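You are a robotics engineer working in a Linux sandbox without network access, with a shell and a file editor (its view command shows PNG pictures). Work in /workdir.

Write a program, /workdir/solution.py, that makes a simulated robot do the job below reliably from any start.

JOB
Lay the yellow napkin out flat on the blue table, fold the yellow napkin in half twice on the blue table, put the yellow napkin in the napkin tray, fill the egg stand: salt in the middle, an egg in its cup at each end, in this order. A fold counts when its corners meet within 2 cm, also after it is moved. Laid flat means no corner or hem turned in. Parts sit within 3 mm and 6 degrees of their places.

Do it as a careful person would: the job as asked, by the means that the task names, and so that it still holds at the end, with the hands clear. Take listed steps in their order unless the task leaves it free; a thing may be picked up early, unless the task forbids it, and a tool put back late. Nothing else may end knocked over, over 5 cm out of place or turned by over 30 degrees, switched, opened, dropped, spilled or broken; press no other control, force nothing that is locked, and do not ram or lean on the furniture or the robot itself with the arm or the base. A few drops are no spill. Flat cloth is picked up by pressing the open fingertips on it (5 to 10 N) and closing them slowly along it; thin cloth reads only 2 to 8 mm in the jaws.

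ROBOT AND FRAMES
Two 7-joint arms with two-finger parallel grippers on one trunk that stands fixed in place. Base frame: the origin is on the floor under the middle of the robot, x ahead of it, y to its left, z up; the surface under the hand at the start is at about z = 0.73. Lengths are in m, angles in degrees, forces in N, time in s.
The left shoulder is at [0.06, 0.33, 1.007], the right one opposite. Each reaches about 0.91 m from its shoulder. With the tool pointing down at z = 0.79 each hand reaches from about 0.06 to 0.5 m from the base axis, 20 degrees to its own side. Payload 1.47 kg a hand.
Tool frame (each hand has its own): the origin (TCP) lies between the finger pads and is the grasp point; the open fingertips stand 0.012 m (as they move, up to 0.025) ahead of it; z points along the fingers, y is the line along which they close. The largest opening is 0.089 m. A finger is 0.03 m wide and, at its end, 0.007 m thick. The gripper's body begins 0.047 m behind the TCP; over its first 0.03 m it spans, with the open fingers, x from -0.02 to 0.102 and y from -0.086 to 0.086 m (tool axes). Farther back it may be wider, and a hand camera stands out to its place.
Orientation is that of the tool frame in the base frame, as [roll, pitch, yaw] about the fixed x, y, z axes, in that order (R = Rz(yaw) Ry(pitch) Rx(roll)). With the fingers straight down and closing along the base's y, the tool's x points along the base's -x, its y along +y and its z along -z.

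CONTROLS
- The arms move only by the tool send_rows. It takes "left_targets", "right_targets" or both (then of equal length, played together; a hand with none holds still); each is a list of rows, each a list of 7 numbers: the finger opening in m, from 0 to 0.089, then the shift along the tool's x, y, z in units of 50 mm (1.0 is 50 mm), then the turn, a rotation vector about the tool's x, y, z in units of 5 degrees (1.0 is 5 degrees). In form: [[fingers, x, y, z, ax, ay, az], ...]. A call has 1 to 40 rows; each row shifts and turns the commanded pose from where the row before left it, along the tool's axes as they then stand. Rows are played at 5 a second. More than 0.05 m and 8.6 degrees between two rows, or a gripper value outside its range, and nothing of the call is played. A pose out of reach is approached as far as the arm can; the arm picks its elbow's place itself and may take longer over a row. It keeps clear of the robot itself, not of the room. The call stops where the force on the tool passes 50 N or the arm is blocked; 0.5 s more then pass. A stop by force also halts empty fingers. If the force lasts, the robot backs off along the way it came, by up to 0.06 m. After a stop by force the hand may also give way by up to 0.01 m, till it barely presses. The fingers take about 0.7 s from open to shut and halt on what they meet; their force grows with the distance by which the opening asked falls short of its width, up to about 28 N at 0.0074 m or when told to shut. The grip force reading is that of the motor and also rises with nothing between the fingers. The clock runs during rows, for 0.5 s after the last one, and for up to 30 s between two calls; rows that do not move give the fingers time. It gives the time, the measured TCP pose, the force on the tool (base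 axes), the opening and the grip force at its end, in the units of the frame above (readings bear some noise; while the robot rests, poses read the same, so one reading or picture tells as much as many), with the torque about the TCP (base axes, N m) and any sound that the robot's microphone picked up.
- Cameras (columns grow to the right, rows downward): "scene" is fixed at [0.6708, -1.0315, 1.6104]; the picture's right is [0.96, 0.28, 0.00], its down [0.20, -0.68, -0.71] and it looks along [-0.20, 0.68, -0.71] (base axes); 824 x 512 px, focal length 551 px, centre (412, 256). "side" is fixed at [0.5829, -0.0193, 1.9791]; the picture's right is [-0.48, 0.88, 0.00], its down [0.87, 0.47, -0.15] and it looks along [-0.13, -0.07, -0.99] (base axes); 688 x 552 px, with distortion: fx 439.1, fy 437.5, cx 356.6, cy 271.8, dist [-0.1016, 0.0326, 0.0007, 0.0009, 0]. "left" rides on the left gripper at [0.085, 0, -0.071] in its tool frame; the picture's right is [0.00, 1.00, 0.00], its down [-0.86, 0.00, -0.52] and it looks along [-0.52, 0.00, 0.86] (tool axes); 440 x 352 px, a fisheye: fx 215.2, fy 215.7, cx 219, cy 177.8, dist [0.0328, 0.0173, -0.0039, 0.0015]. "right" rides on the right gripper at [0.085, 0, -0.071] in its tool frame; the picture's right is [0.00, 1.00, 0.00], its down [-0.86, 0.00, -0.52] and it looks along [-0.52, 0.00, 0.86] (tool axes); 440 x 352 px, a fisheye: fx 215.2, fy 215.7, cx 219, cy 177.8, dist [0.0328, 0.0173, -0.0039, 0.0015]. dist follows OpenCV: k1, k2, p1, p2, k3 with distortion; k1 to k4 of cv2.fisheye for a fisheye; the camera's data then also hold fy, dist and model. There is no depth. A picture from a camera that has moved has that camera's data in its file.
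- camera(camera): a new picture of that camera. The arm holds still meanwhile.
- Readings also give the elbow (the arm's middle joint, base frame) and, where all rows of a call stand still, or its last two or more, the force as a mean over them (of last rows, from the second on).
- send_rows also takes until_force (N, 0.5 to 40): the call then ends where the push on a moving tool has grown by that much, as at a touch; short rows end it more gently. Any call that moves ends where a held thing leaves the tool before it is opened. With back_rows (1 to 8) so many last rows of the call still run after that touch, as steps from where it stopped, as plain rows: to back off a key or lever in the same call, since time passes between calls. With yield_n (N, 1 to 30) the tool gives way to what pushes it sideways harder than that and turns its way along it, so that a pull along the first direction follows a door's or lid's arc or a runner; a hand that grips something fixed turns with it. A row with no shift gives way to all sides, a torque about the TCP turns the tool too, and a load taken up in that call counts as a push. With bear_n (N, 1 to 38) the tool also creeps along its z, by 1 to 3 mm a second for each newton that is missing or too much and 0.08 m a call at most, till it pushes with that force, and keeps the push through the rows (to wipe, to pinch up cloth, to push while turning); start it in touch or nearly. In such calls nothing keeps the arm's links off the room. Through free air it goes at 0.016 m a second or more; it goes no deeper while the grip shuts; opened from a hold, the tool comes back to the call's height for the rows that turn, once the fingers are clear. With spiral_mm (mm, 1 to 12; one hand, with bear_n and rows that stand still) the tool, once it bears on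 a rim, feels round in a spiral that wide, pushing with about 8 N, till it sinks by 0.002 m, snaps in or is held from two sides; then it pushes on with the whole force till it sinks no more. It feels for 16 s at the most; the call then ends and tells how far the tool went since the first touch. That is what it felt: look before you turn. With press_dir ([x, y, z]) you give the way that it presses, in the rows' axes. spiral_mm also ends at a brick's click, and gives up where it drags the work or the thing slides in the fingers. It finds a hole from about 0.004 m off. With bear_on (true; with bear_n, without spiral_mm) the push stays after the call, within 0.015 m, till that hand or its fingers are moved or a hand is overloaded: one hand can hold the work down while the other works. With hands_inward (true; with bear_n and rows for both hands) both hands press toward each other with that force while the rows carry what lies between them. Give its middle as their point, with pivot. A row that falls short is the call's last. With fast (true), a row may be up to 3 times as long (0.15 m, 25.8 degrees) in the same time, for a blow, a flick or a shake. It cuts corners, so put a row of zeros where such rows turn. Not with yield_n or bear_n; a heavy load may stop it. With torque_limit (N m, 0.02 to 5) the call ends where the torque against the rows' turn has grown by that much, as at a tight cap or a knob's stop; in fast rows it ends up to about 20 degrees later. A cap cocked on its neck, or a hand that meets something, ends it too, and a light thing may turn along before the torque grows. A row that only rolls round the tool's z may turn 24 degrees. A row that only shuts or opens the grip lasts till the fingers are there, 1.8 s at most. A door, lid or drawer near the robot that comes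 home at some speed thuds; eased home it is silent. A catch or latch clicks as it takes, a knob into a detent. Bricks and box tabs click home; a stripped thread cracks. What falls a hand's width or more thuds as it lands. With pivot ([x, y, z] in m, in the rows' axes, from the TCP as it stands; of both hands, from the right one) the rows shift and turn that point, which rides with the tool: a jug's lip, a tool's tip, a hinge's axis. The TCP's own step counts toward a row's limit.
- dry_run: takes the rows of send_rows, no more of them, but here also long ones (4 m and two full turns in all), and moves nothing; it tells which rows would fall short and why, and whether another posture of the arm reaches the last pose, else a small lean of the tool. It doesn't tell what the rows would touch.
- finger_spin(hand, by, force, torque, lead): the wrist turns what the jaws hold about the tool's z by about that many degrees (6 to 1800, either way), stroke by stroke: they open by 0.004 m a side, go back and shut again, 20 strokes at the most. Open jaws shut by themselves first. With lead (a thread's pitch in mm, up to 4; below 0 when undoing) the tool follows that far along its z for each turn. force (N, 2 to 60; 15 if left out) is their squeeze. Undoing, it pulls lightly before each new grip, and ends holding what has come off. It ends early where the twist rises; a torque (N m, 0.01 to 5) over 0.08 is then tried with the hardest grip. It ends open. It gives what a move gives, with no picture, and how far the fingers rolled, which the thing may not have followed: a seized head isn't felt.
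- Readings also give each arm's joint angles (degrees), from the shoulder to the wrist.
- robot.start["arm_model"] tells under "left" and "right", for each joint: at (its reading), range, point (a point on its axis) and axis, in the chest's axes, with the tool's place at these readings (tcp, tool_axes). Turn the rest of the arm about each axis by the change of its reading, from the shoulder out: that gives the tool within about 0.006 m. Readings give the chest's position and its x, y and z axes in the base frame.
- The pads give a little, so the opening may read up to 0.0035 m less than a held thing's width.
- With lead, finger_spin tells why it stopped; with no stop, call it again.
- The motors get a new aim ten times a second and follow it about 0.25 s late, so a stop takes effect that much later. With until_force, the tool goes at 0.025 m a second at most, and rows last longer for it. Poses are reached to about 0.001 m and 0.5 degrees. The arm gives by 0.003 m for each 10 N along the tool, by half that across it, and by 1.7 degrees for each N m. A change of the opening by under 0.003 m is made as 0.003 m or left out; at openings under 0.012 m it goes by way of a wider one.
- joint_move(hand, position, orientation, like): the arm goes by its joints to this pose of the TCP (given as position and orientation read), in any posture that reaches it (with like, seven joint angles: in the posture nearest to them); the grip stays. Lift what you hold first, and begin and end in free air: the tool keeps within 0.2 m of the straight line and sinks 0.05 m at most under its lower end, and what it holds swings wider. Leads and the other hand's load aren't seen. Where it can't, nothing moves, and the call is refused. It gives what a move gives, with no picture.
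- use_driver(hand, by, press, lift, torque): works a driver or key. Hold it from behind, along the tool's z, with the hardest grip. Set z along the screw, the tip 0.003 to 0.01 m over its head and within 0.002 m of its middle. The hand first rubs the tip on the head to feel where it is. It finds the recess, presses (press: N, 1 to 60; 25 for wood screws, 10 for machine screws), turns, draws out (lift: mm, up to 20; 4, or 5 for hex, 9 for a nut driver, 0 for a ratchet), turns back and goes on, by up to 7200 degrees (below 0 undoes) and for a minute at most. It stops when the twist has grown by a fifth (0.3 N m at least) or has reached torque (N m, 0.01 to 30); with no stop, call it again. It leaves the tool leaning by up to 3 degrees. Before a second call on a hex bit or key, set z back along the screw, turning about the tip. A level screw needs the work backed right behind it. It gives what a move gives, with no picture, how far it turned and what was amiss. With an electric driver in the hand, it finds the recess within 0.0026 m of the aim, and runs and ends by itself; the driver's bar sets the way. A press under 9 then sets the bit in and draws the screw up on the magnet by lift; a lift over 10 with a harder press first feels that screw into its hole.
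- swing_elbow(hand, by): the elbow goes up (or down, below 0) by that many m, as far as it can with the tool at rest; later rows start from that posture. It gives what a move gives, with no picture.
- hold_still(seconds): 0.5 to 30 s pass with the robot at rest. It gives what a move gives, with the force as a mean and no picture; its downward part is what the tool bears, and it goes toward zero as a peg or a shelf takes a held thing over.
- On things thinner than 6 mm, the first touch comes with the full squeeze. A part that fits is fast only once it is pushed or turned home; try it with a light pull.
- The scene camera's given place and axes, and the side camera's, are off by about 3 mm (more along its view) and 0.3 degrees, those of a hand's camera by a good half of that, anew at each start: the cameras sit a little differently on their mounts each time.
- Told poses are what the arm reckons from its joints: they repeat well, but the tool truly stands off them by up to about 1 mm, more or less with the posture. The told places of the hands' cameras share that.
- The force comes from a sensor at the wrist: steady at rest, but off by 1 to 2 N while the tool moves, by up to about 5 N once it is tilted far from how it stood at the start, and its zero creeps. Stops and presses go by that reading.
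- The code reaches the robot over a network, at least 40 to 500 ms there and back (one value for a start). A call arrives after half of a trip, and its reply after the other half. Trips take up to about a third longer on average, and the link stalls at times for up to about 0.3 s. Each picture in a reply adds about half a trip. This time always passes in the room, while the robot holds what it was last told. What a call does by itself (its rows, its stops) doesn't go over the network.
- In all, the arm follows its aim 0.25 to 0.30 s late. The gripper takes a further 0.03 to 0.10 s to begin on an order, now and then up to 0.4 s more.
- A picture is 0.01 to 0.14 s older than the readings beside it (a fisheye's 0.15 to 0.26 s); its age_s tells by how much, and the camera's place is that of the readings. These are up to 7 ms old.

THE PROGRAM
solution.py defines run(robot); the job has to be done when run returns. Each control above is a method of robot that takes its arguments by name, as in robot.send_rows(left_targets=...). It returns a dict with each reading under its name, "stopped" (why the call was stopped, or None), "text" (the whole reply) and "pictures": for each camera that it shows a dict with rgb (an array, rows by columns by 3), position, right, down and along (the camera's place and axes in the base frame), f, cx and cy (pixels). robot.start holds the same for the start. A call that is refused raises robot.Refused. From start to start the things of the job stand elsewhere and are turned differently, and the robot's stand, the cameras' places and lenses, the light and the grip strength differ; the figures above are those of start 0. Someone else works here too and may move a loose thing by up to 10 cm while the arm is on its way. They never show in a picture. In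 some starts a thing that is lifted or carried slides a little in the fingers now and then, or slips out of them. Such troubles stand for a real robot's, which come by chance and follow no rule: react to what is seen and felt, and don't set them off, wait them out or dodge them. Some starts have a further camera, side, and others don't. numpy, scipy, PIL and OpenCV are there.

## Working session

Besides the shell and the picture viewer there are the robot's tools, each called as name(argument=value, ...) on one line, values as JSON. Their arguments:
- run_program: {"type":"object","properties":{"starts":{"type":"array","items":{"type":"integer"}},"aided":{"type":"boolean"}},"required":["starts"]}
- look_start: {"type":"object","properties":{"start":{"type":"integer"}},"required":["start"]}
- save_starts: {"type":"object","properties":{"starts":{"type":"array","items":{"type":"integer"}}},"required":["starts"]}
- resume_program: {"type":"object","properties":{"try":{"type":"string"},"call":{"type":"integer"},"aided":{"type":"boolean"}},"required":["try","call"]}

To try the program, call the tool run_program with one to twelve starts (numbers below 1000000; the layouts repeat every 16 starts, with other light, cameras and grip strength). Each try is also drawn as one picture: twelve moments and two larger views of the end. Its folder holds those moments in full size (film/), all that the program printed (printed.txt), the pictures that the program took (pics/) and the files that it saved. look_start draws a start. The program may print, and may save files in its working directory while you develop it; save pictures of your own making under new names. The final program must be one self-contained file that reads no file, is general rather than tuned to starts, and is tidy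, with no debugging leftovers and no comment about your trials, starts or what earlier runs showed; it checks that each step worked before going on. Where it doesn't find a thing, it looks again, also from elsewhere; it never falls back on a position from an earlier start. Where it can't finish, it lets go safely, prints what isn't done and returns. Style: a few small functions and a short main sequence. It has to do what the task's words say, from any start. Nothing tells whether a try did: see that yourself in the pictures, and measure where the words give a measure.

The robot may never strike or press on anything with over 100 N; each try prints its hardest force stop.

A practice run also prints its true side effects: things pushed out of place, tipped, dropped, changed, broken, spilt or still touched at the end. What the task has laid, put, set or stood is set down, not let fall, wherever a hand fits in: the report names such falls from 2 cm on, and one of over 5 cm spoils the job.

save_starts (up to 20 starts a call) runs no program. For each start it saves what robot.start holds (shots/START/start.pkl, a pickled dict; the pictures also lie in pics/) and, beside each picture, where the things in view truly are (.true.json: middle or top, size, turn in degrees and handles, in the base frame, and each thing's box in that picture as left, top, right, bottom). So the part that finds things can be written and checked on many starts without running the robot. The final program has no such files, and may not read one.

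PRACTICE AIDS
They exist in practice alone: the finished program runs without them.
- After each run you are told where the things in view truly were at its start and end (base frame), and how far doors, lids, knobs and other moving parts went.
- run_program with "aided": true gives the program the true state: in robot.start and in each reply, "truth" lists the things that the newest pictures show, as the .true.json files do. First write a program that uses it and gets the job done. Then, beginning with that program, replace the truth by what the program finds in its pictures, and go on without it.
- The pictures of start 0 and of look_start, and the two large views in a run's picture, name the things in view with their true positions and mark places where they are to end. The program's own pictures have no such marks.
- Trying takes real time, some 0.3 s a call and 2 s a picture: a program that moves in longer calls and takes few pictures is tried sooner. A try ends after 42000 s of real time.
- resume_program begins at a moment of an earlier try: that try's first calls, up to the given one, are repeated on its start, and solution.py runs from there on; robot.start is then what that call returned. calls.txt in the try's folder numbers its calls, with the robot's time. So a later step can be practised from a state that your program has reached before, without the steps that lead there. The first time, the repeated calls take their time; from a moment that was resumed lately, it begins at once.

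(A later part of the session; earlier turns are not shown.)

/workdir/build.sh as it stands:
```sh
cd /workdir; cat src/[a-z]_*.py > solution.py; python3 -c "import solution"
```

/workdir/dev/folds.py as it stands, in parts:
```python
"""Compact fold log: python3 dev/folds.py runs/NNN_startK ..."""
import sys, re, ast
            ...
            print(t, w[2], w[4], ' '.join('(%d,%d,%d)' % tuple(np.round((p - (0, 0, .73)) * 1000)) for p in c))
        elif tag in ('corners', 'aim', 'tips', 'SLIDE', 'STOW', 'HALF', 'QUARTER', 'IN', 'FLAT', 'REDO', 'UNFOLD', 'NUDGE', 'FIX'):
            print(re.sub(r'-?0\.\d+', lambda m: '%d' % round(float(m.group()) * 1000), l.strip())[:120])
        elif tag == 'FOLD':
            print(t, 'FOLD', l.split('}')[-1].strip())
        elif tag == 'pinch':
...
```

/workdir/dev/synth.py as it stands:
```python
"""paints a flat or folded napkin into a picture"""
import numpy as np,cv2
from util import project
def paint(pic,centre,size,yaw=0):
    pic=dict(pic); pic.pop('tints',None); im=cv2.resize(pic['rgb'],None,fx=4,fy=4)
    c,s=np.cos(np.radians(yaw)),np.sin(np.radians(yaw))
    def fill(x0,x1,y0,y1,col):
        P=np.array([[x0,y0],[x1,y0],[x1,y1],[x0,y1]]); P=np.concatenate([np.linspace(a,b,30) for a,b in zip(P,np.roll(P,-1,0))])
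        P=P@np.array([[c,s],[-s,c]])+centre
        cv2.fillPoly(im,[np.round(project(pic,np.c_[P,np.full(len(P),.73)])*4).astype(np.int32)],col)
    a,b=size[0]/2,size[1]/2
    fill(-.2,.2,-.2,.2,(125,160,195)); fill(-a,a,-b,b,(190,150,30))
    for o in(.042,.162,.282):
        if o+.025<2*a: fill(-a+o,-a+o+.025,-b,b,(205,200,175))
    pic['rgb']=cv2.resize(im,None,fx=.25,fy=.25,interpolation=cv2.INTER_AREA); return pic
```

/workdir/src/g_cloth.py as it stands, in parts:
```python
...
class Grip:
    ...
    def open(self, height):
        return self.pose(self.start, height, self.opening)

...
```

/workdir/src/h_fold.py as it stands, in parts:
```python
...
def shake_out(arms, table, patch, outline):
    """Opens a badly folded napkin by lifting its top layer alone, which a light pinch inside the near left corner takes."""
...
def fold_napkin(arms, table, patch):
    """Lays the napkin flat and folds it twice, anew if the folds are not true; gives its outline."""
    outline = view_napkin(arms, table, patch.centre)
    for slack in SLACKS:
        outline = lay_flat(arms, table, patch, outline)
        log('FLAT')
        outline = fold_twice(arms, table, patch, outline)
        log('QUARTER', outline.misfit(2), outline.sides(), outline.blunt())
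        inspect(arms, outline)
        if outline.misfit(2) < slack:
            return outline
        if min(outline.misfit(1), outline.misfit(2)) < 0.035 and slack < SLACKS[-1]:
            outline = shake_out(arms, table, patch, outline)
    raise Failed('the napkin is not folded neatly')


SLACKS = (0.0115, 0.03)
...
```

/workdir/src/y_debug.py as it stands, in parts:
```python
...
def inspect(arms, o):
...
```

```bash
cd /workdir && G='SLIDE|STOW|File|NUDGE|LINE' W=150 python3 dev/t_flow.py 1 2 3 4 5 6 7 8 9 10 11 12 13 14 15
```

```text
== layout 1 2.2 s
  58.4 SLIDE -85 [0.0746, -0.0003]
  97.6 LINE 40.996 [0.725, -0.2112]
  97.6 NUDGE [0.2377, -0.0767] -75.083
 111.0 STOW tray [0.56, -0.497] -75.000 cost 0.472 yaws -120.163 -119.998 final 45.002
 133.0 NUDGE [-0.0298, -0.0003] -8.049
== layout 2 2.2 s
  57.8 SLIDE -85 [0.0778, -0.0005]
  97.0 LINE 28.544 [0.445, -0.1336]
  97.0 NUDGE [0.0079, -0.064] -13.188
 108.0 STOW tray [0.604, -0.388] -91.000 cost 24.371 yaws -58.291 -52.039 final 38.961
 131.2 NUDGE [-0.0298, -0.0004] -7.959
== layout 3 2.1 s
  58.0 SLIDE -85 [0.0778, -0.0005]
  97.4 LINE 24.961 [0.4501, -0.2266]
  97.4 NUDGE [0.013, -0.0471] -25.194
 108.4 STOW tray [0.605, -0.518] -95.000 cost 21.402 yaws -70.194 -50.050 final 44.950
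 131.6 NUDGE [-0.0297, -0.0003] -7.987
== layout 4 2.0 s
  58.6 SLIDE -85 [0.0746, -0.0003]
  97.8 LINE 47.852 [0.5419, -0.1773]
  97.8 NUDGE [0.0046, -0.0727] -22.083
 108.8 STOW tray [0.714, -0.423] -76.000 cost 42.515 yaws -67.218 -31.117 final 44.883
 132.2 NUDGE [-0.0298, -0.0004] -8.000
== layout 5 1.9 s
  58.8 SLIDE -85 [0.1079, -0.0205]
  98.4 LINE 26.270 [0.4175, -0.0388]
  98.4 NUDGE [0.0305, 0.0057] -47.194
 110.6 STOW tray [0.452, -0.367] -117.000 cost 21.478 yaws -92.285 -72.050 final 44.950
 133.4 NUDGE [-0.0298, -0.0004] -8.089
== layout 6 1.9 s
  58.4 SLIDE -85 [0.0877, -0.0205]
  98.0 LINE 46.927 [0.5151, -0.0782]
  98.0 NUDGE [0.0279, 0.0163] -53.113
 110.2 STOW tray [0.561, -0.405] -103.000 cost 41.728 yaws -98.124 -58.103 final 44.897
 133.2 NUDGE [-0.0298, -0.0004] -7.957
== layout 7 2.1 s
  58.2 SLIDE -85 [0.0746, -0.0003]
  97.4 LINE 6.745 [0.5658, -0.1386]
  97.4 NUDGE [0.0784, -0.0191] -27.083
 108.4 STOW tray [0.677, -0.481] -117.000 cost 0.423 yaws -72.123 -71.999 final 45.001
 131.4 NUDGE [-0.0298, -0.0003] -8.026
== layout 8 2.2 s
  57.8 SLIDE -85 [0.0746, -0.0003]
  97.0 LINE 29.080 [0.3966, -0.1114]
  97.0 NUDGE [0.0093, -0.0769] -12.083
 108.0 STOW tray [0.56, -0.363] -90.000 cost 24.328 yaws -57.114 -51.039 final 38.961
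 131.2 NUDGE [-0.0298, -0.0004] -7.978
== layout 9 2.0 s
  57.8 SLIDE -85 [0.0691, -0.0093]
  97.2 LINE 44.562 [0.4504, -0.06]
  97.2 NUDGE [0.0131, -0.0005] -39.083
 108.2 STOW tray [0.574, -0.366] -89.000 cost 41.648 yaws -84.206 -44.103 final 44.897
 131.6 NUDGE [-0.0297, -0.0004] -7.999
== layout 10 2.0 s
  58.2 SLIDE -85 [0.0748, -0.0055]
  97.4 LINE 28.589 [0.4892, -0.2421]
  97.4 NUDGE [0.0018, -0.0576] -17.083
 108.4 STOW tray [0.63, -0.507] -95.000 cost 24.283 yaws -62.143 -56.039 final 38.961
 131.4 NUDGE [-0.0298, -0.0003] -7.843
== layout 11 2.1 s
  58.2 SLIDE -85 [0.0746, -0.0003]
  97.4 LINE 62.260 [0.8041, -0.1617]
  97.4 NUDGE [0.3167, -0.1021] -88.083
 112.0 STOW tray [0.579, -0.403] -88.000 cost 0.375 yaws -133.122 -132.999 final 45.001
 137.2 NUDGE [-0.0298, -0.0003] -8.003
== layout 12 2.1 s
  58.2 SLIDE -85 [0.0687, -0.0144]
  97.6 LINE 13.850 [0.5549, 0.0073]
  97.6 NUDGE [0.0176, 0.0068] -29.083
 108.6 STOW tray [0.678, -0.331] -109.000 cost 10.507 yaws -74.080 -64.023 final 44.977
 132.0 NUDGE [-0.0298, -0.0004] -7.944
== layout 13 2.0 s
  58.4 SLIDE -85 [0.0746, -0.0003]
  97.6 LINE 29.902 [0.4806, -0.2902]
  97.6 NUDGE [-0.0067, -0.1157] -1.083
 109.8 STOW tray [0.689, -0.506] -79.000 cost 24.449 yaws -46.143 -40.039 final 38.961
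 133.4 NUDGE [-0.0298, -0.0004] -8.077
== layout 14 2.4 s
  58.2 SLIDE -85 [0.0746, -0.0003]
  97.4 LINE 50.110 [0.7663, -0.0879]
  97.4 NUDGE [0.2789, -0.0584] -66.083
 112.0 STOW tray [0.648, -0.396] -66.000 cost 0.077 yaws -111.077 -111.000 final 45.000
 134.2 NUDGE [-0.0298, -0.0003] -7.984
== layout 15 2.5 s
  58.4 SLIDE -85 [0.0746, -0.0003]
  97.6 LINE 8.321 [0.5853, -0.1216]
  97.6 NUDGE [0.098, -0.0071] -34.083
 109.8 STOW tray [0.654, -0.475] -124.000 cost 0.127 yaws -79.096 -79.000 final 45.000
 132.4 NUDGE [-0.0299, -0.0003] -7.953
```

```bash
cd /workdir && python3 - <<'EOF'
def sub(path, old, new):
    s=open(path).read(); assert s.count(old)==1,(path,old[:60],s.count(old)); open(path,'w').write(s.replace(old,new))
H='src/h_fold.py'
sub(H,"        inspect(arms, outline)\n","        inspect(arms, outline)\n        slack = SLACKS[-1] if arms.state['time'] > 400 else slack  # debug\n")
sub(H,"            outline = shake_out(arms, table, patch, outline)\n","            outline = shake_out(arms, table, patch, outline)\n        if slack == SLACKS[-1]: break  # debug\n")
sub('dev/folds.py',"'REDO', 'UNFOLD', 'NUDGE', 'FIX')","'REDO', 'UNFOLD', 'NUDGE', 'FIX', 'BLOCKED')")
sub('dev/folds.py',"print(t, 'FOLD', l.split('}')[-1].strip())","print(t, 'FOLD', l.split('array')[-1].strip()[:90])")
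sub('dev/folds.py',"re.sub(r'-?0\\.\\d+', lambda m: '%d'","re.sub(r'(?<![\\d])-?0\\.\\d+', lambda m: '%d'")
EOF
sh build.sh && python3 dev/t_flow.py 3 | tail -3 && python3 dev/t_stand.py 2 1 2>&1 | tail -8; cp -r src bak/040
```

```text
 131.6 IN TRAY -0.000 yaw -42.013 52.987 [0.0297, 0.0003]
 131.6 NUDGE [-0.0297, -0.0003] -7.987
 142.6 IN TRAY -0.039 yaw -49.937 45.063 [-0.0002, 0.0003]
  67.4     calibrate_right(arms, view_napkin(arms, table, patch.centre).middle)                           ~~~~~~~~~~~^^^^^^^^^^^^^^^^^^^^^^^^^^^   File "/workdir/solution
let go egg [0.4026 0.1843] 0.734 [0. 0. 1.]
let go salt [0.49  0.254] 0.73 [ 0. -0.  1.]
3.517352819442749 stand [0.615 0.22 ]
```

run_program(starts=[64,65,66,67,68,69,70,73,74,75,78,79], aided=true)

```text
start 64: the program ran to its end; ended at 589 s after 382 calls; force stops 0; side effects: none; picture: runs/040_start64/film.png
truly, at the start (base frame, m): yellow napkin middle [0.49, -0.239, 0.754], its own corners [[0.557, -0.243, 0.731], [0.499, -0.328, 0.733], [0.45, -0.306, 0.731], [0.51, -0.154, 0.731]], 19% lying open; blue table top [0.551, -0.215, 0.73], turned -90.0 degrees; tray top [0.43, -0.536, 0.736], turned -84.0 degrees; egg cup middle [0.474, 0.206, 0.753], turned -118.0 degrees; boiled egg middle [0.346, 0.148, 0.762], turned -98.0 degrees; egg cup middle [0.442, -0.053, 0.753], turned 177.0 degrees; boiled egg middle [0.454, 0.088, 0.758], turned -89.0 degrees; salt shaker middle [0.361, -0.059, 0.76], turned 162.0 degrees; egg stand middle [0.565, 0.12, 0.74], turned -90.0 degrees; pulp egg holder middle [0.341, 0.111, 0.74], turned -98.0 degrees; napkin tray middle [0.43, -0.536, 0.744], turned -84.0 degrees
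truly, at the end (base frame, m): yellow napkin middle [0.421, -0.543, 0.74], its own corners [[0.5, -0.463, 0.737], [0.464, -0.448, 0.738], [0.495, -0.459, 0.74], [0.493, -0.456, 0.74]], 26% lying open; blue table top [0.551, -0.215, 0.73], turned -90.0 degrees; tray top [0.43, -0.536, 0.736], turned -84.0 degrees; egg cup middle [0.474, 0.206, 0.753], turned -118.0 degrees; boiled egg middle [0.346, 0.148, 0.762], turned -98.0 degrees; egg cup middle [0.665, 0.067, 0.753], turned 177.0 degrees; boiled egg middle [0.454, 0.088, 0.758], turned -89.0 degrees; salt shaker middle [0.364, 0.236, 0.76], turned 117.0 degrees; napkin tray middle [0.43, -0.536, 0.744], turned -84.0 degrees; terrace window handle middle [0.774, -0.528, 1.349], turned to 0.0 degrees (shut 0.0, open 90.0)
truly, parts that move: radio tuning knob turns from 0 (shut) to 270 (open) degrees: 0 at the start, 0 to 0 on the way, 0 at the end; radio volume knob turns from 0 (shut) to 270 (open) degrees: 0 at the start, 0 to 0 on the way, 0 at the end; terrace window handle turns from 0 (shut) to 90 (open) degrees: 0 at the start, 0 to 0 on the way, 0 at the end; coaster drawer slides from 0 (shut) to 328 (open) mm: 0 at the start, 0 to 0 on the way, 0 at the end

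start 65: the program ran to its end; ended at 412 s after 265 calls; force stops 1, the hardest at 50 N; side effects: es napkin on the floor; picture: runs/040_start65/film.png
truly, at the start (base frame, m): yellow napkin middle [0.66, -0.182, 0.751], its own corners [[0.703, -0.204, 0.731], [0.646, -0.265, 0.731], [0.611, -0.209, 0.768], [0.715, -0.07, 0.731]], 21% lying open; blue table top [0.651, -0.165, 0.73], turned -90.0 degrees; tray top [0.56, -0.497, 0.736], turned -75.0 degrees; egg cup middle [0.543, 0.257, 0.753], turned 40.0 degrees; boiled egg middle [0.379, 0.292, 0.75], turned -137.0 degrees; egg cup middle [0.585, 0.114, 0.753], turned -8.0 degrees; boiled egg middle [0.453, 0.145, 0.762], turned -89.0 degrees; salt shaker middle [0.634, 0.031, 0.76], turned 63.0 degrees; pulp egg holder middle [0.453, 0.182, 0.74], turned -89.0 degrees; egg stand middle [0.665, 0.17, 0.74], turned -90.0 degrees; napkin tray middle [0.56, -0.497, 0.744], turned -75.0 degrees; radio tuning knob middle [0.699, 0.581, 0.956], turned to 0.0 degrees (shut 0.0, open 270.0)
truly, at the end (base frame, m): yellow napkin middle [0.414, -0.711, 0.022], its own corners [[0.342, -0.706, 0.001], [0.333, -0.731, 0.001], [0.333, -0.758, 0.003], [0.368, -0.712, 0.001]], 15% lying open; blue table top [0.651, -0.165, 0.73], turned -90.0 degrees; tray top [0.56, -0.497, 0.736], turned -75.0 degrees; egg cup middle [0.543, 0.257, 0.753], turned 40.0 degrees; boiled egg middle [0.379, 0.292, 0.75], turned -137.0 degrees; egg cup middle [0.585, 0.114, 0.753], turned -8.0 degrees; boiled egg middle [0.453, 0.145, 0.762], turned -89.0 degrees; salt shaker middle [0.536, 0.18, 0.76], turned 77.0 degrees; pulp egg holder middle [0.453, 0.182, 0.74], turned -89.0 degrees; egg stand middle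 [0.665, 0.17, 0.74], turned -90.0 degrees
truly, parts that move: radio tuning knob turns from 0 (shut) to 270 (open) degrees: 0 at the start, 0 to 0 on the way, 0 at the end; terrace window handle turns from 0 (shut) to 90 (open) degrees: 0 at the start, 0 to 0 on the way, 0 at the end; radio volume knob turns from 0 (shut) to 270 (open) degrees: 0 at the start, 0 to 0 on the way, 0 at the end; coaster drawer slides from 0 (shut) to 328 (open) mm: 0 at the start, 0 to 0 on the way, 0 at the end; jam cupboard drawer slides from 0 (shut) to 242 (open) mm: 0 at the start, 0 to 2.8 on the way, 2.8 at the end

start 66: the program ran to its end; ended at 360 s after 246 calls; force stops 0; side effects: none; picture: runs/040_start66/film.png
truly, at the start (base frame, m): yellow napkin middle [0.553, -0.115, 0.75], its own corners [[0.618, -0.109, 0.731], [0.605, -0.201, 0.731], [0.535, -0.185, 0.731], [0.562, -0.022, 0.731]], 18% lying open; blue table top [0.601, -0.115, 0.73], turned -90.0 degrees; tray top [0.604, -0.387, 0.736], turned -91.0 degrees; egg cup middle [0.508, 0.334, 0.753], turned 92.0 degrees; boiled egg middle [0.319, 0.29, 0.758], turned 144.0 degrees; egg cup middle [0.511, 0.165, 0.753], turned 174.0 degrees; boiled egg middle [0.382, -0.006, 0.758], turned -58.0 degrees; salt shaker middle [0.348, 0.071, 0.76], turned -87.0 degrees; pulp egg holder middle [0.4, 0.22, 0.74], turned -90.0 degrees; egg stand middle [0.615, 0.22, 0.74], turned -90.0 degrees; napkin tray middle [0.604, -0.387, 0.744], turned -91.0 degrees; radio tuning knob middle [0.649, 0.631, 0.956], turned to 0.0 degrees (shut 0.0, open 270.0)
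truly, at the end (base frame, m): yellow napkin middle [0.499, -0.067, 0.734], its own corners [[0.376, -0.021, 0.731], [0.41, -0.02, 0.75], [0.643, 0.036, 0.731], [0.65, 0.025, 0.731]], 45% lying open; blue table top [0.601, -0.115, 0.73], turned -90.0 degrees; tray top [0.604, -0.387, 0.736], turned -91.0 degrees; egg cup middle [0.508, 0.334, 0.753], turned 92.0 degrees; boiled egg middle [0.319, 0.29, 0.758], turned 144.0 degrees; egg cup middle [0.511, 0.165, 0.753], turned 174.0 degrees; boiled egg middle [0.399, 0.182, 0.762], turned -58.0 degrees; salt shaker middle [0.49, 0.246, 0.76], turned -87.0 degrees; pulp egg holder middle [0.4, 0.22, 0.74], turned -90.0 degrees; egg stand middle [0.615, 0.22, 0.74], turned -90.0 degrees
truly, parts that move: radio tuning knob turns from 0 (shut) to 270 (open) degrees: 0 at the start, 0 to 0 on the way, 0 at the end; terrace window handle turns from 0 (shut) to 90 (open) degrees: 0 at the start, 0 to 0 on the way, 0 at the end; radio volume knob turns from 0 (shut) to 270 (open) degrees: 0 at the start, 0 to 0 on the way, 0 at the end; coaster drawer slides from 0 (shut) to 328 (open) mm: 0 at the start, 0 to 0 on the way, 0 at the end

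start 67: the program ran to its end; ended at 387 s after 259 calls; force stops 0; side effects: es napkin on the floor; picture: runs/040_start67/film.png
truly, at the start (base frame, m): yellow napkin middle [0.527, -0.235, 0.749], its own corners [[0.6, -0.24, 0.731], [0.586, -0.324, 0.734], [0.511, -0.295, 0.731], [0.529, -0.136, 0.731]], 23% lying open; blue table top [0.601, -0.215, 0.73], turned -90.0 degrees; tray top [0.605, -0.518, 0.736], turned -95.0 degrees; egg cup middle [0.522, 0.104, 0.753], turned -3.0 degrees; boiled egg middle [0.345, 0.152, 0.758], turned 54.0 degrees; egg cup middle [0.594, -0.033, 0.753], turned 9.0 degrees; boiled egg middle [0.422, -0.063, 0.758], turned -116.0 degrees; salt shaker middle [0.435, 0.258, 0.76], turned 151.0 degrees; pulp egg holder middle [0.4, 0.12, 0.74], turned -90.0 degrees; egg stand middle [0.615, 0.12, 0.74], turned -90.0 degrees
truly, at the end (base frame, m): yellow napkin middle [0.319, -0.687, 0.016], its own corners [[0.22, -0.663, 0.002], [0.219, -0.675, 0.001], [0.281, -0.601, 0.001], [0.314, -0.584, 0.008]], 18% lying open; blue table top [0.601, -0.215, 0.73], turned -90.0 degrees; tray top [0.605, -0.518, 0.736], turned -95.0 degrees; egg cup middle [0.522, 0.104, 0.753], turned -3.0 degrees; boiled egg middle [0.345, 0.152, 0.758], turned 54.0 degrees; egg cup middle [0.489, 0.185, 0.753], turned 24.0 degrees; boiled egg middle [0.399, 0.079, 0.762], turned -117.0 degrees; salt shaker middle [0.435, 0.258, 0.76], turned 151.0 degrees; pulp egg holder middle [0.4, 0.117, 0.74], turned -90.0 degrees; egg stand middle [0.615, 0.12, 0.74], turned -90.0 degrees
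truly, parts that move: radio tuning knob turns from 0 (shut) to 270 (open) degrees: 0 at the start, 0 to 0 on the way, 0 at the end; terrace window handle turns from 0 (shut) to 90 (open) degrees: 0 at the start, 0 to 0 on the way, 0 at the end; radio volume knob turns from 0 (shut) to 270 (open) degrees: 0 at the start, 0 to 0 on the way, 0 at the end; coaster drawer slides from 0 (shut) to 328 (open) mm: 0 at the start, 0 to 0 on the way, 0 at the end

start 68: the program ran to its end; ended at 609 s after 391 calls; force stops 0; side effects: es napkin on the floor; picture: runs/040_start68/film.png
truly, at the start (base frame, m): yellow napkin middle [0.632, -0.195, 0.751], its own corners [[0.671, -0.238, 0.731], [0.616, -0.306, 0.732], [0.579, -0.185, 0.731], [0.68, -0.11, 0.731]], 18% lying open; blue table top [0.701, -0.165, 0.73], turned -90.0 degrees; tray top [0.714, -0.423, 0.736], turned -76.0 degrees; egg cup middle [0.56, 0.301, 0.753], turned -84.0 degrees; boiled egg middle [0.482, 0.296, 0.758], turned -25.0 degrees; egg cup middle [0.555, 0.047, 0.753], turned -51.0 degrees; boiled egg middle [0.476, -0.036, 0.758], turned 89.0 degrees; salt shaker middle [0.631, 0.272, 0.76], turned -178.0 degrees; pulp egg holder middle [0.5, 0.17, 0.74], turned -90.0 degrees
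truly, at the end (base frame, m): yellow napkin middle [0.394, -0.425, 0.013], its own corners [[0.341, -0.395, 0.001], [0.36, -0.402, 0.002], [0.38, -0.29, 0.004], [0.475, -0.49, 0.001]], 29% lying open; blue table top [0.701, -0.165, 0.73], turned -90.0 degrees; tray top [0.72, -0.432, 0.736], turned -79.0 degrees; egg cup middle [0.56, 0.301, 0.753], turned -84.0 degrees; boiled egg middle [0.482, 0.296, 0.758], turned -25.0 degrees; egg cup middle [0.595, 0.148, 0.753], turned -51.0 degrees; boiled egg middle [0.499, 0.131, 0.762], turned 89.0 degrees; salt shaker middle [0.631, 0.272, 0.76], turned -178.0 degrees; pulp egg holder middle [0.5, 0.169, 0.74], turned -90.0 degrees; napkin tray middle [0.72, -0.432, 0.744], turned -79.0 degrees
truly, parts that move: radio tuning knob turns from 0 (shut) to 270 (open) degrees: 0 at the start, 0 to 0 on the way, 0 at the end; radio volume knob turns from 0 (shut) to 270 (open) degrees: 0 at the start, 0 to 0 on the way, 0 at the end; coaster drawer slides from 0 (shut) to 328 (open) mm: 0 at the start, 0 to 0 on the way, 0 at the end

start 69: the program ran to its end; ended at 357 s after 186 calls; force stops 0; side effects: none; picture: runs/040_start69/film.png
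truly, at the start (base frame, m): yellow napkin middle [0.441, -0.096, 0.751], its own corners [[0.516, -0.093, 0.731], [0.486, -0.186, 0.731], [0.426, -0.164, 0.731], [0.433, 0.031, 0.731]], 21% lying open; blue table top [0.551, -0.115, 0.73], turned -90.0 degrees; tray top [0.452, -0.367, 0.736], turned -117.0 degrees; egg cup middle [0.428, 0.334, 0.753], turned -98.0 degrees; boiled egg middle [0.327, 0.326, 0.758], turned 25.0 degrees; egg cup middle [0.352, 0.102, 0.753], turned 173.0 degrees; boiled egg middle [0.328, 0.242, 0.75], turned -71.0 degrees; salt shaker middle [0.49, 0.053, 0.76], turned 147.0 degrees; pulp egg holder middle [0.419, 0.221, 0.74], turned -97.0 degrees; napkin tray middle [0.452, -0.367, 0.744], turned -117.0 degrees; egg stand middle [0.565, 0.22, 0.74], turned -90.0 degrees; radio tuning knob middle [0.599, 0.631, 0.956], turned to 0.0 degrees (shut 0.0, open 270.0)
truly, at the end (base frame, m): yellow napkin middle [0.672, -0.094, 0.739], its own corners [[0.811, -0.122, 0.735], [0.779, -0.085, 0.746], [0.72, -0.063, 0.732], [0.616, -0.102, 0.754]], 26% lying open; blue table top [0.551, -0.115, 0.73], turned -90.0 degrees; tray top [0.452, -0.367, 0.736], turned -117.0 degrees; egg cup middle [0.428, 0.334, 0.753], turned -98.0 degrees; boiled egg middle [0.327, 0.326, 0.758], turned 25.0 degrees; egg cup middle [0.663, 0.192, 0.753], turned 173.0 degrees; boiled egg middle [0.328, 0.242, 0.75], turned -71.0 degrees; salt shaker middle [0.665, 0.282, 0.76], turned 147.0 degrees; pulp egg holder middle [0.417, 0.227, 0.74], turned -101.0 degrees; egg stand middle [0.565, 0.22, 0.74], turned -90.0 degrees; radio tuning knob middle [0.599, 0.631, 0.956], turned to 0.0 degrees (shut 0.0, open 270.0)
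truly, parts that move: radio tuning knob turns from 0 (shut) to 270 (open) degrees: 0 at the start, 0 to 0 on the way, 0 at the end; terrace window handle turns from 0 (shut) to 90 (open) degrees: 0 at the start, 0 to 0 on the way, 0 at the end; radio volume knob turns from 0 (shut) to 270 (open) degrees: 0 at the start, 0 to 0 on the way, 0 at the end; coaster drawer slides from 0 (shut) to 328 (open) mm: 0 at the start, 0 to 0 on the way, 0 at the end

start 70: the program ran to its end; ended at 669 s after 388 calls; force stops 0; side effects: none; picture: runs/040_start70/film.png
truly, at the start (base frame, m): yellow napkin middle [0.556, -0.181, 0.75], its own corners [[0.624, -0.173, 0.731], [0.601, -0.263, 0.732], [0.532, -0.254, 0.731], [0.546, -0.066, 0.731]], 20% lying open; blue table top [0.651, -0.165, 0.73], turned -90.0 degrees; tray top [0.561, -0.405, 0.736], turned -103.0 degrees; egg cup middle [0.574, 0.233, 0.753], turned 139.0 degrees; boiled egg middle [0.41, 0.282, 0.758], turned 96.0 degrees; egg cup middle [0.478, -0.049, 0.753], turned -149.0 degrees; boiled egg middle [0.414, 0.047, 0.758], turned 69.0 degrees; salt shaker middle [0.477, 0.06, 0.76], turned 47.0 degrees; pulp egg holder middle [0.45, 0.17, 0.74], turned -90.0 degrees; egg stand middle [0.665, 0.17, 0.74], turned -90.0 degrees; napkin tray middle [0.561, -0.405, 0.744], turned -103.0 degrees
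truly, at the end (base frame, m): yellow napkin middle [0.406, -0.456, 0.744], its own corners [[0.475, -0.387, 0.75], [0.493, -0.4, 0.737], [0.494, -0.393, 0.737], [0.465, -0.381, 0.75]], 20% lying open; blue table top [0.651, -0.165, 0.73], turned -90.0 degrees; tray top [0.561, -0.405, 0.736], turned -103.0 degrees; egg cup middle [0.574, 0.233, 0.753], turned 139.0 degrees; boiled egg middle [0.41, 0.282, 0.758], turned 96.0 degrees; egg cup middle [0.493, 0.293, 0.753], turned 165.0 degrees; boiled egg middle [0.446, 0.133, 0.762], turned 39.0 degrees; salt shaker middle [0.533, 0.163, 0.76], turned 18.0 degrees; napkin tray middle [0.561, -0.405, 0.744], turned -103.0 degrees; terrace window handle middle [0.874, -0.478, 1.349], turned to 0.0 degrees (shut 0.0, open 90.0)
truly, parts that move: terrace window handle turns from 0 (shut) to 90 (open) degrees: 0 at the start, 0 to 0 on the way, 0 at the end; radio tuning knob turns from 0 (shut) to 270 (open) degrees: 0 at the start, 0 to 0 on the way, 0 at the end; radio volume knob turns from 0 (shut) to 270 (open) degrees: 0 at the start, 0 to 0 on the way, 0 at the end; coaster drawer slides from 0 (shut) to 328 (open) mm: 0 at the start, 0 to 0 on the way, 0 at the end

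start 73: the program ran to its end; ended at 498 s after 274 calls; force stops 0; side effects: none; picture: runs/040_start73/film.png
truly, at the start (base frame, m): yellow napkin middle [0.486, -0.138, 0.75], its own corners [[0.554, -0.137, 0.731], [0.532, -0.216, 0.733], [0.44, -0.202, 0.731], [0.505, -0.026, 0.731]], 22% lying open; blue table top [0.601, -0.115, 0.73], turned -90.0 degrees; tray top [0.574, -0.366, 0.736], turned -89.0 degrees; egg cup middle [0.488, 0.297, 0.753], turned 72.0 degrees; boiled egg middle [0.393, 0.354, 0.758], turned -148.0 degrees; egg cup middle [0.494, 0.21, 0.753], turned -99.0 degrees; boiled egg middle [0.383, 0.188, 0.762], turned -90.0 degrees; salt shaker middle [0.476, 0.026, 0.76], turned 126.0 degrees; pulp egg holder middle [0.383, 0.225, 0.74], turned -90.0 degrees; napkin tray middle [0.574, -0.366, 0.744], turned -89.0 degrees; egg stand middle [0.615, 0.22, 0.74], turned -90.0 degrees
truly, at the end (base frame, m): yellow napkin middle [0.579, -0.375, 0.74], its own corners [[0.513, -0.291, 0.747], [0.521, -0.29, 0.748], [0.505, -0.295, 0.753], [0.503, -0.312, 0.738]], 26% lying open; blue table top [0.601, -0.115, 0.73], turned -90.0 degrees; tray top [0.574, -0.366, 0.736], turned -89.0 degrees; egg cup middle [0.615, 0.284, 0.764], turned 21.0 degrees; boiled egg middle [0.616, 0.283, 0.793], turned -149.0 degrees; egg cup middle [0.615, 0.156, 0.764], turned -40.0 degrees; boiled egg middle [0.616, 0.156, 0.793], turned -133.0 degrees; salt shaker middle [0.615, 0.219, 0.771], turned -46.0 degrees; egg stand middle [0.615, 0.22, 0.74], turned -90.0 degrees; pulp egg holder middle [0.383, 0.225, 0.74], turned -90.0 degrees; radio tuning knob middle [0.649, 0.631, 0.956], turned to 0.0 degrees (shut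 0.0, open 270.0); napkin tray middle [0.574, -0.366, 0.744], turned -89.0 degrees; coaster drawer middle [0.51, 0.675, 0.775], slid to 0.0 (shut 0.0, open 0.328); radio volume knob middle [0.649, 0.678, 0.956], turned to 0.0 degrees (shut 0.0, open 270.0)
truly, parts that move: terrace window handle turns from 0 (shut) to 90 (open) degrees: 0 at the start, 0 to 0 on the way, 0 at the end; radio tuning knob turns from 0 (shut) to 270 (open) degrees: 0 at the start, 0 to 0 on the way, 0 at the end; radio volume knob turns from 0 (shut) to 270 (open) degrees: 0 at the start, 0 to 0 on the way, 0 at the end; coaster drawer slides from 0 (shut) to 328 (open) mm: 0 at the start, 0 to 0 on the way, 0 at the end

start 74: the program ran to its end; ended at 732 s after 421 calls; force stops 2, the hardest at 50 N; side effects: none; picture: runs/040_start74/film.png
truly, at the start (base frame, m): yellow napkin middle [0.613, -0.121, 0.754], its own corners [[0.644, -0.15, 0.731], [0.582, -0.214, 0.731], [0.576, -0.161, 0.757], [0.643, 0.006, 0.732]], 17% lying open; blue table top [0.651, -0.165, 0.73], turned -90.0 degrees; tray top [0.63, -0.507, 0.736], turned -95.0 degrees; egg cup middle [0.584, 0.235, 0.753], turned -3.0 degrees; boiled egg middle [0.5, 0.274, 0.758], turned -174.0 degrees; egg cup middle [0.589, 0.133, 0.753], turned 89.0 degrees; boiled egg middle [0.442, 0.044, 0.762], turned -106.0 degrees; salt shaker middle [0.464, 0.184, 0.76], turned -172.0 degrees; pulp egg holder middle [0.453, 0.08, 0.74], turned -106.0 degrees; egg stand middle [0.665, 0.17, 0.74], turned -90.0 degrees
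truly, at the end (base frame, m): yellow napkin middle [0.634, -0.636, 0.742], its own corners [[0.72, -0.59, 0.741], [0.716, -0.585, 0.74], [0.726, -0.581, 0.741], [0.729, -0.587, 0.737]], 22% lying open; blue table top [0.651, -0.165, 0.73], turned -90.0 degrees; tray top [0.63, -0.509, 0.736], turned -95.0 degrees; egg cup middle [0.584, 0.235, 0.753], turned -3.0 degrees; boiled egg middle [0.5, 0.274, 0.758], turned -174.0 degrees; egg cup middle [0.589, 0.133, 0.753], turned 89.0 degrees; boiled egg middle [0.442, 0.044, 0.762], turned -106.0 degrees; salt shaker middle [0.464, 0.184, 0.76], turned -172.0 degrees; napkin tray middle [0.63, -0.509, 0.744], turned -95.0 degrees; terrace window handle middle [0.874, -0.478, 1.349], turned to 0.0 degrees (shut 0.0, open 90.0); pulp egg holder middle [0.453, 0.08, 0.74], turned -106.0 degrees
truly, parts that move: terrace window handle turns from 0 (shut) to 90 (open) degrees: 0 at the start, 0 to 0 on the way, 0 at the end; radio tuning knob turns from 0 (shut) to 270 (open) degrees: 0 at the start, 0 to 0 on the way, 0 at the end; radio volume knob turns from 0 (shut) to 270 (open) degrees: 0 at the start, 0 to 0 on the way, 0 at the end; coaster drawer slides from 0 (shut) to 328 (open) mm: 0 at the start, 0 to 0 on the way, 0 at the end; jam cupboard drawer slides from 0 (shut) to 242 (open) mm: 0 at the start, 0 to 0 on the way, 0 at the end

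start 75: the program ran to its end; ended at 380 s after 237 calls; force stops 0; side effects: none; picture: runs/040_start75/film.png
truly, at the start (base frame, m): yellow napkin middle [0.586, -0.098, 0.75], its own corners [[0.643, -0.094, 0.731], [0.609, -0.175, 0.731], [0.544, -0.145, 0.731], [0.567, 0.007, 0.731]], 20% lying open; blue table top [0.651, -0.065, 0.73], turned -90.0 degrees; tray top [0.579, -0.403, 0.736], turned -88.0 degrees; egg cup middle [0.463, 0.395, 0.753], turned 86.0 degrees; boiled egg middle [0.392, 0.281, 0.758], turned 25.0 degrees; egg cup middle [0.656, 0.126, 0.753], turned -5.0 degrees; boiled egg middle [0.475, 0.134, 0.758], turned -78.0 degrees; salt shaker middle [0.571, 0.206, 0.76], turned -23.0 degrees; pulp egg holder middle [0.45, 0.27, 0.74], turned -90.0 degrees; egg stand middle [0.665, 0.27, 0.74], turned -90.0 degrees; napkin tray middle [0.579, -0.403, 0.744], turned -88.0 degrees
truly, at the end (base frame, m): yellow napkin middle [0.598, -0.525, 0.743], its own corners [[0.522, -0.463, 0.74], [0.529, -0.442, 0.742], [0.529, -0.444, 0.742], [0.521, -0.474, 0.737]], 23% lying open; blue table top [0.651, -0.065, 0.73], turned -90.0 degrees; tray top [0.579, -0.403, 0.736], turned -88.0 degrees; egg cup middle [0.463, 0.395, 0.753], turned 86.0 degrees; boiled egg middle [0.392, 0.281, 0.758], turned 25.0 degrees; egg cup middle [0.566, 0.282, 0.753], turned 27.0 degrees; boiled egg middle [0.449, 0.234, 0.762], turned -80.0 degrees; salt shaker middle [0.571, 0.206, 0.76], turned -23.0 degrees; napkin tray middle [0.579, -0.403, 0.744], turned -88.0 degrees; terrace window handle middle [0.875, -0.378, 1.349], turned to 0.0 degrees (shut 0.0, open 90.0)
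truly, parts that move: terrace window handle turns from 0 (shut) to 90 (open) degrees: 0 at the start, 0 to 0 on the way, 0 at the end; radio tuning knob turns from 0 (shut) to 270 (open) degrees: 0 at the start, 0 to 0 on the way, 0 at the end; radio volume knob turns from 0 (shut) to 270 (open) degrees: 0 at the start, 0 to 0 on the way, 0 at the end; coaster drawer slides from 0 (shut) to 328 (open) mm: 0 at the start, 0 to 0 on the way, 0 at the end; jam cupboard drawer slides from 0 (shut) to 242 (open) mm: 0 at the start, 0 to 0 on the way, 0 at the end

start 78: the program ran to its end; ended at 481 s after 292 calls; force stops 0; side effects: none; picture: runs/040_start78/film.png
truly, at the start (base frame, m): yellow napkin middle [0.603, -0.031, 0.75], its own corners [[0.679, -0.026, 0.731], [0.649, -0.123, 0.732], [0.597, -0.094, 0.731], [0.6, 0.095, 0.736]], 23% lying open; blue table top [0.651, -0.065, 0.73], turned -90.0 degrees; tray top [0.648, -0.396, 0.736], turned -66.0 degrees; egg cup middle [0.545, 0.346, 0.753], turned 40.0 degrees; boiled egg middle [0.435, 0.302, 0.762], turned -79.0 degrees; egg cup middle [0.546, 0.266, 0.753], turned 180.0 degrees; boiled egg middle [0.449, 0.229, 0.762], turned -79.0 degrees; salt shaker middle [0.412, 0.096, 0.76], turned 104.0 degrees; pulp egg holder middle [0.442, 0.266, 0.74], turned -79.0 degrees; egg stand middle [0.665, 0.27, 0.74], turned -90.0 degrees
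truly, at the end (base frame, m): yellow napkin middle [0.634, -0.418, 0.74], its own corners [[0.677, -0.308, 0.752], [0.696, -0.349, 0.742], [0.694, -0.332, 0.739], [0.675, -0.311, 0.749]], 27% lying open; blue table top [0.651, -0.065, 0.73], turned -90.0 degrees; tray top [0.641, -0.403, 0.736], turned -67.0 degrees; egg cup middle [0.545, 0.346, 0.753], turned 40.0 degrees; boiled egg middle [0.435, 0.302, 0.762], turned -79.0 degrees; egg cup middle [0.546, 0.266, 0.753], turned 180.0 degrees; boiled egg middle [0.449, 0.229, 0.762], turned -79.0 degrees; salt shaker middle [0.41, 0.385, 0.76], turned 59.0 degrees; napkin tray middle [0.641, -0.403, 0.744], turned -67.0 degrees; terrace window handle middle [0.875, -0.378, 1.349], turned to 0.0 degrees (shut 0.0, open 90.0)
truly, parts that move: terrace window handle turns from 0 (shut) to 90 (open) degrees: 0 at the start, 0 to 0 on the way, 0 at the end; radio tuning knob turns from 0 (shut) to 270 (open) degrees: 0 at the start, 0 to 0 on the way, 0 at the end; radio volume knob turns from 0 (shut) to 270 (open) degrees: 0 at the start, 0 to 0 on the way, 0 at the end; coaster drawer slides from 0 (shut) to 328 (open) mm: 0 at the start, 0 to 0 on the way, 0 at the end; jam cupboard drawer slides from 0 (shut) to 242 (open) mm: 0 at the start, 0 to 0 on the way, 0 at the end

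start 79: the program ran to its end; ended at 742 s after 443 calls; force stops 0; side effects: none; picture: runs/040_start79/film.png
truly, at the start (base frame, m): yellow napkin middle [0.637, -0.146, 0.753], its own corners [[0.696, -0.152, 0.731], [0.639, -0.251, 0.731], [0.569, -0.185, 0.731], [0.654, -0.028, 0.731]], 17% lying open; tray top [0.654, -0.475, 0.736], turned -124.0 degrees; egg cup middle [0.565, 0.18, 0.753], turned -57.0 degrees; boiled egg middle [0.456, 0.262, 0.758], turned 104.0 degrees; egg cup middle [0.595, 0.029, 0.753], turned -93.0 degrees; boiled egg middle [0.465, 0.129, 0.762], turned -76.0 degrees; salt shaker middle [0.451, -0.056, 0.76], turned -99.0 degrees; pulp egg holder middle [0.456, 0.165, 0.74], turned -76.0 degrees; egg stand middle [0.665, 0.17, 0.74], turned -90.0 degrees
truly, at the end (base frame, m): yellow napkin middle [0.661, -0.482, 0.74], its own corners [[0.644, -0.369, 0.74], [0.633, -0.386, 0.742], [0.668, -0.368, 0.741], [0.662, -0.37, 0.744]], 26% lying open; blue table top [0.651, -0.165, 0.73], turned -90.0 degrees; tray top [0.654, -0.475, 0.736], turned -124.0 degrees; egg cup middle [0.565, 0.18, 0.753], turned -57.0 degrees; boiled egg middle [0.456, 0.262, 0.758], turned 104.0 degrees; egg cup middle [0.564, 0.27, 0.753], turned -93.0 degrees; boiled egg middle [0.465, 0.129, 0.762], turned -76.0 degrees; salt shaker middle [0.514, 0.221, 0.76], turned -54.0 degrees; napkin tray middle [0.654, -0.475, 0.744], turned -124.0 degrees; terrace window handle middle [0.874, -0.478, 1.349], turned to 0.0 degrees (shut 0.0, open 90.0)
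truly, parts that move: terrace window handle turns from 0 (shut) to 90 (open) degrees: 0 at the start, 0 to 0 on the way, 0 at the end; radio tuning knob turns from 0 (shut) to 270 (open) degrees: 0 at the start, 0 to 0 on the way, 0 at the end; radio volume knob turns from 0 (shut) to 270 (open) degrees: 0 at the start, 0 to 0 on the way, 0 at the end; coaster drawer slides from 0 (shut) to 328 (open) mm: 0 at the start, 0 to 0 on the way, 0 at the end
```

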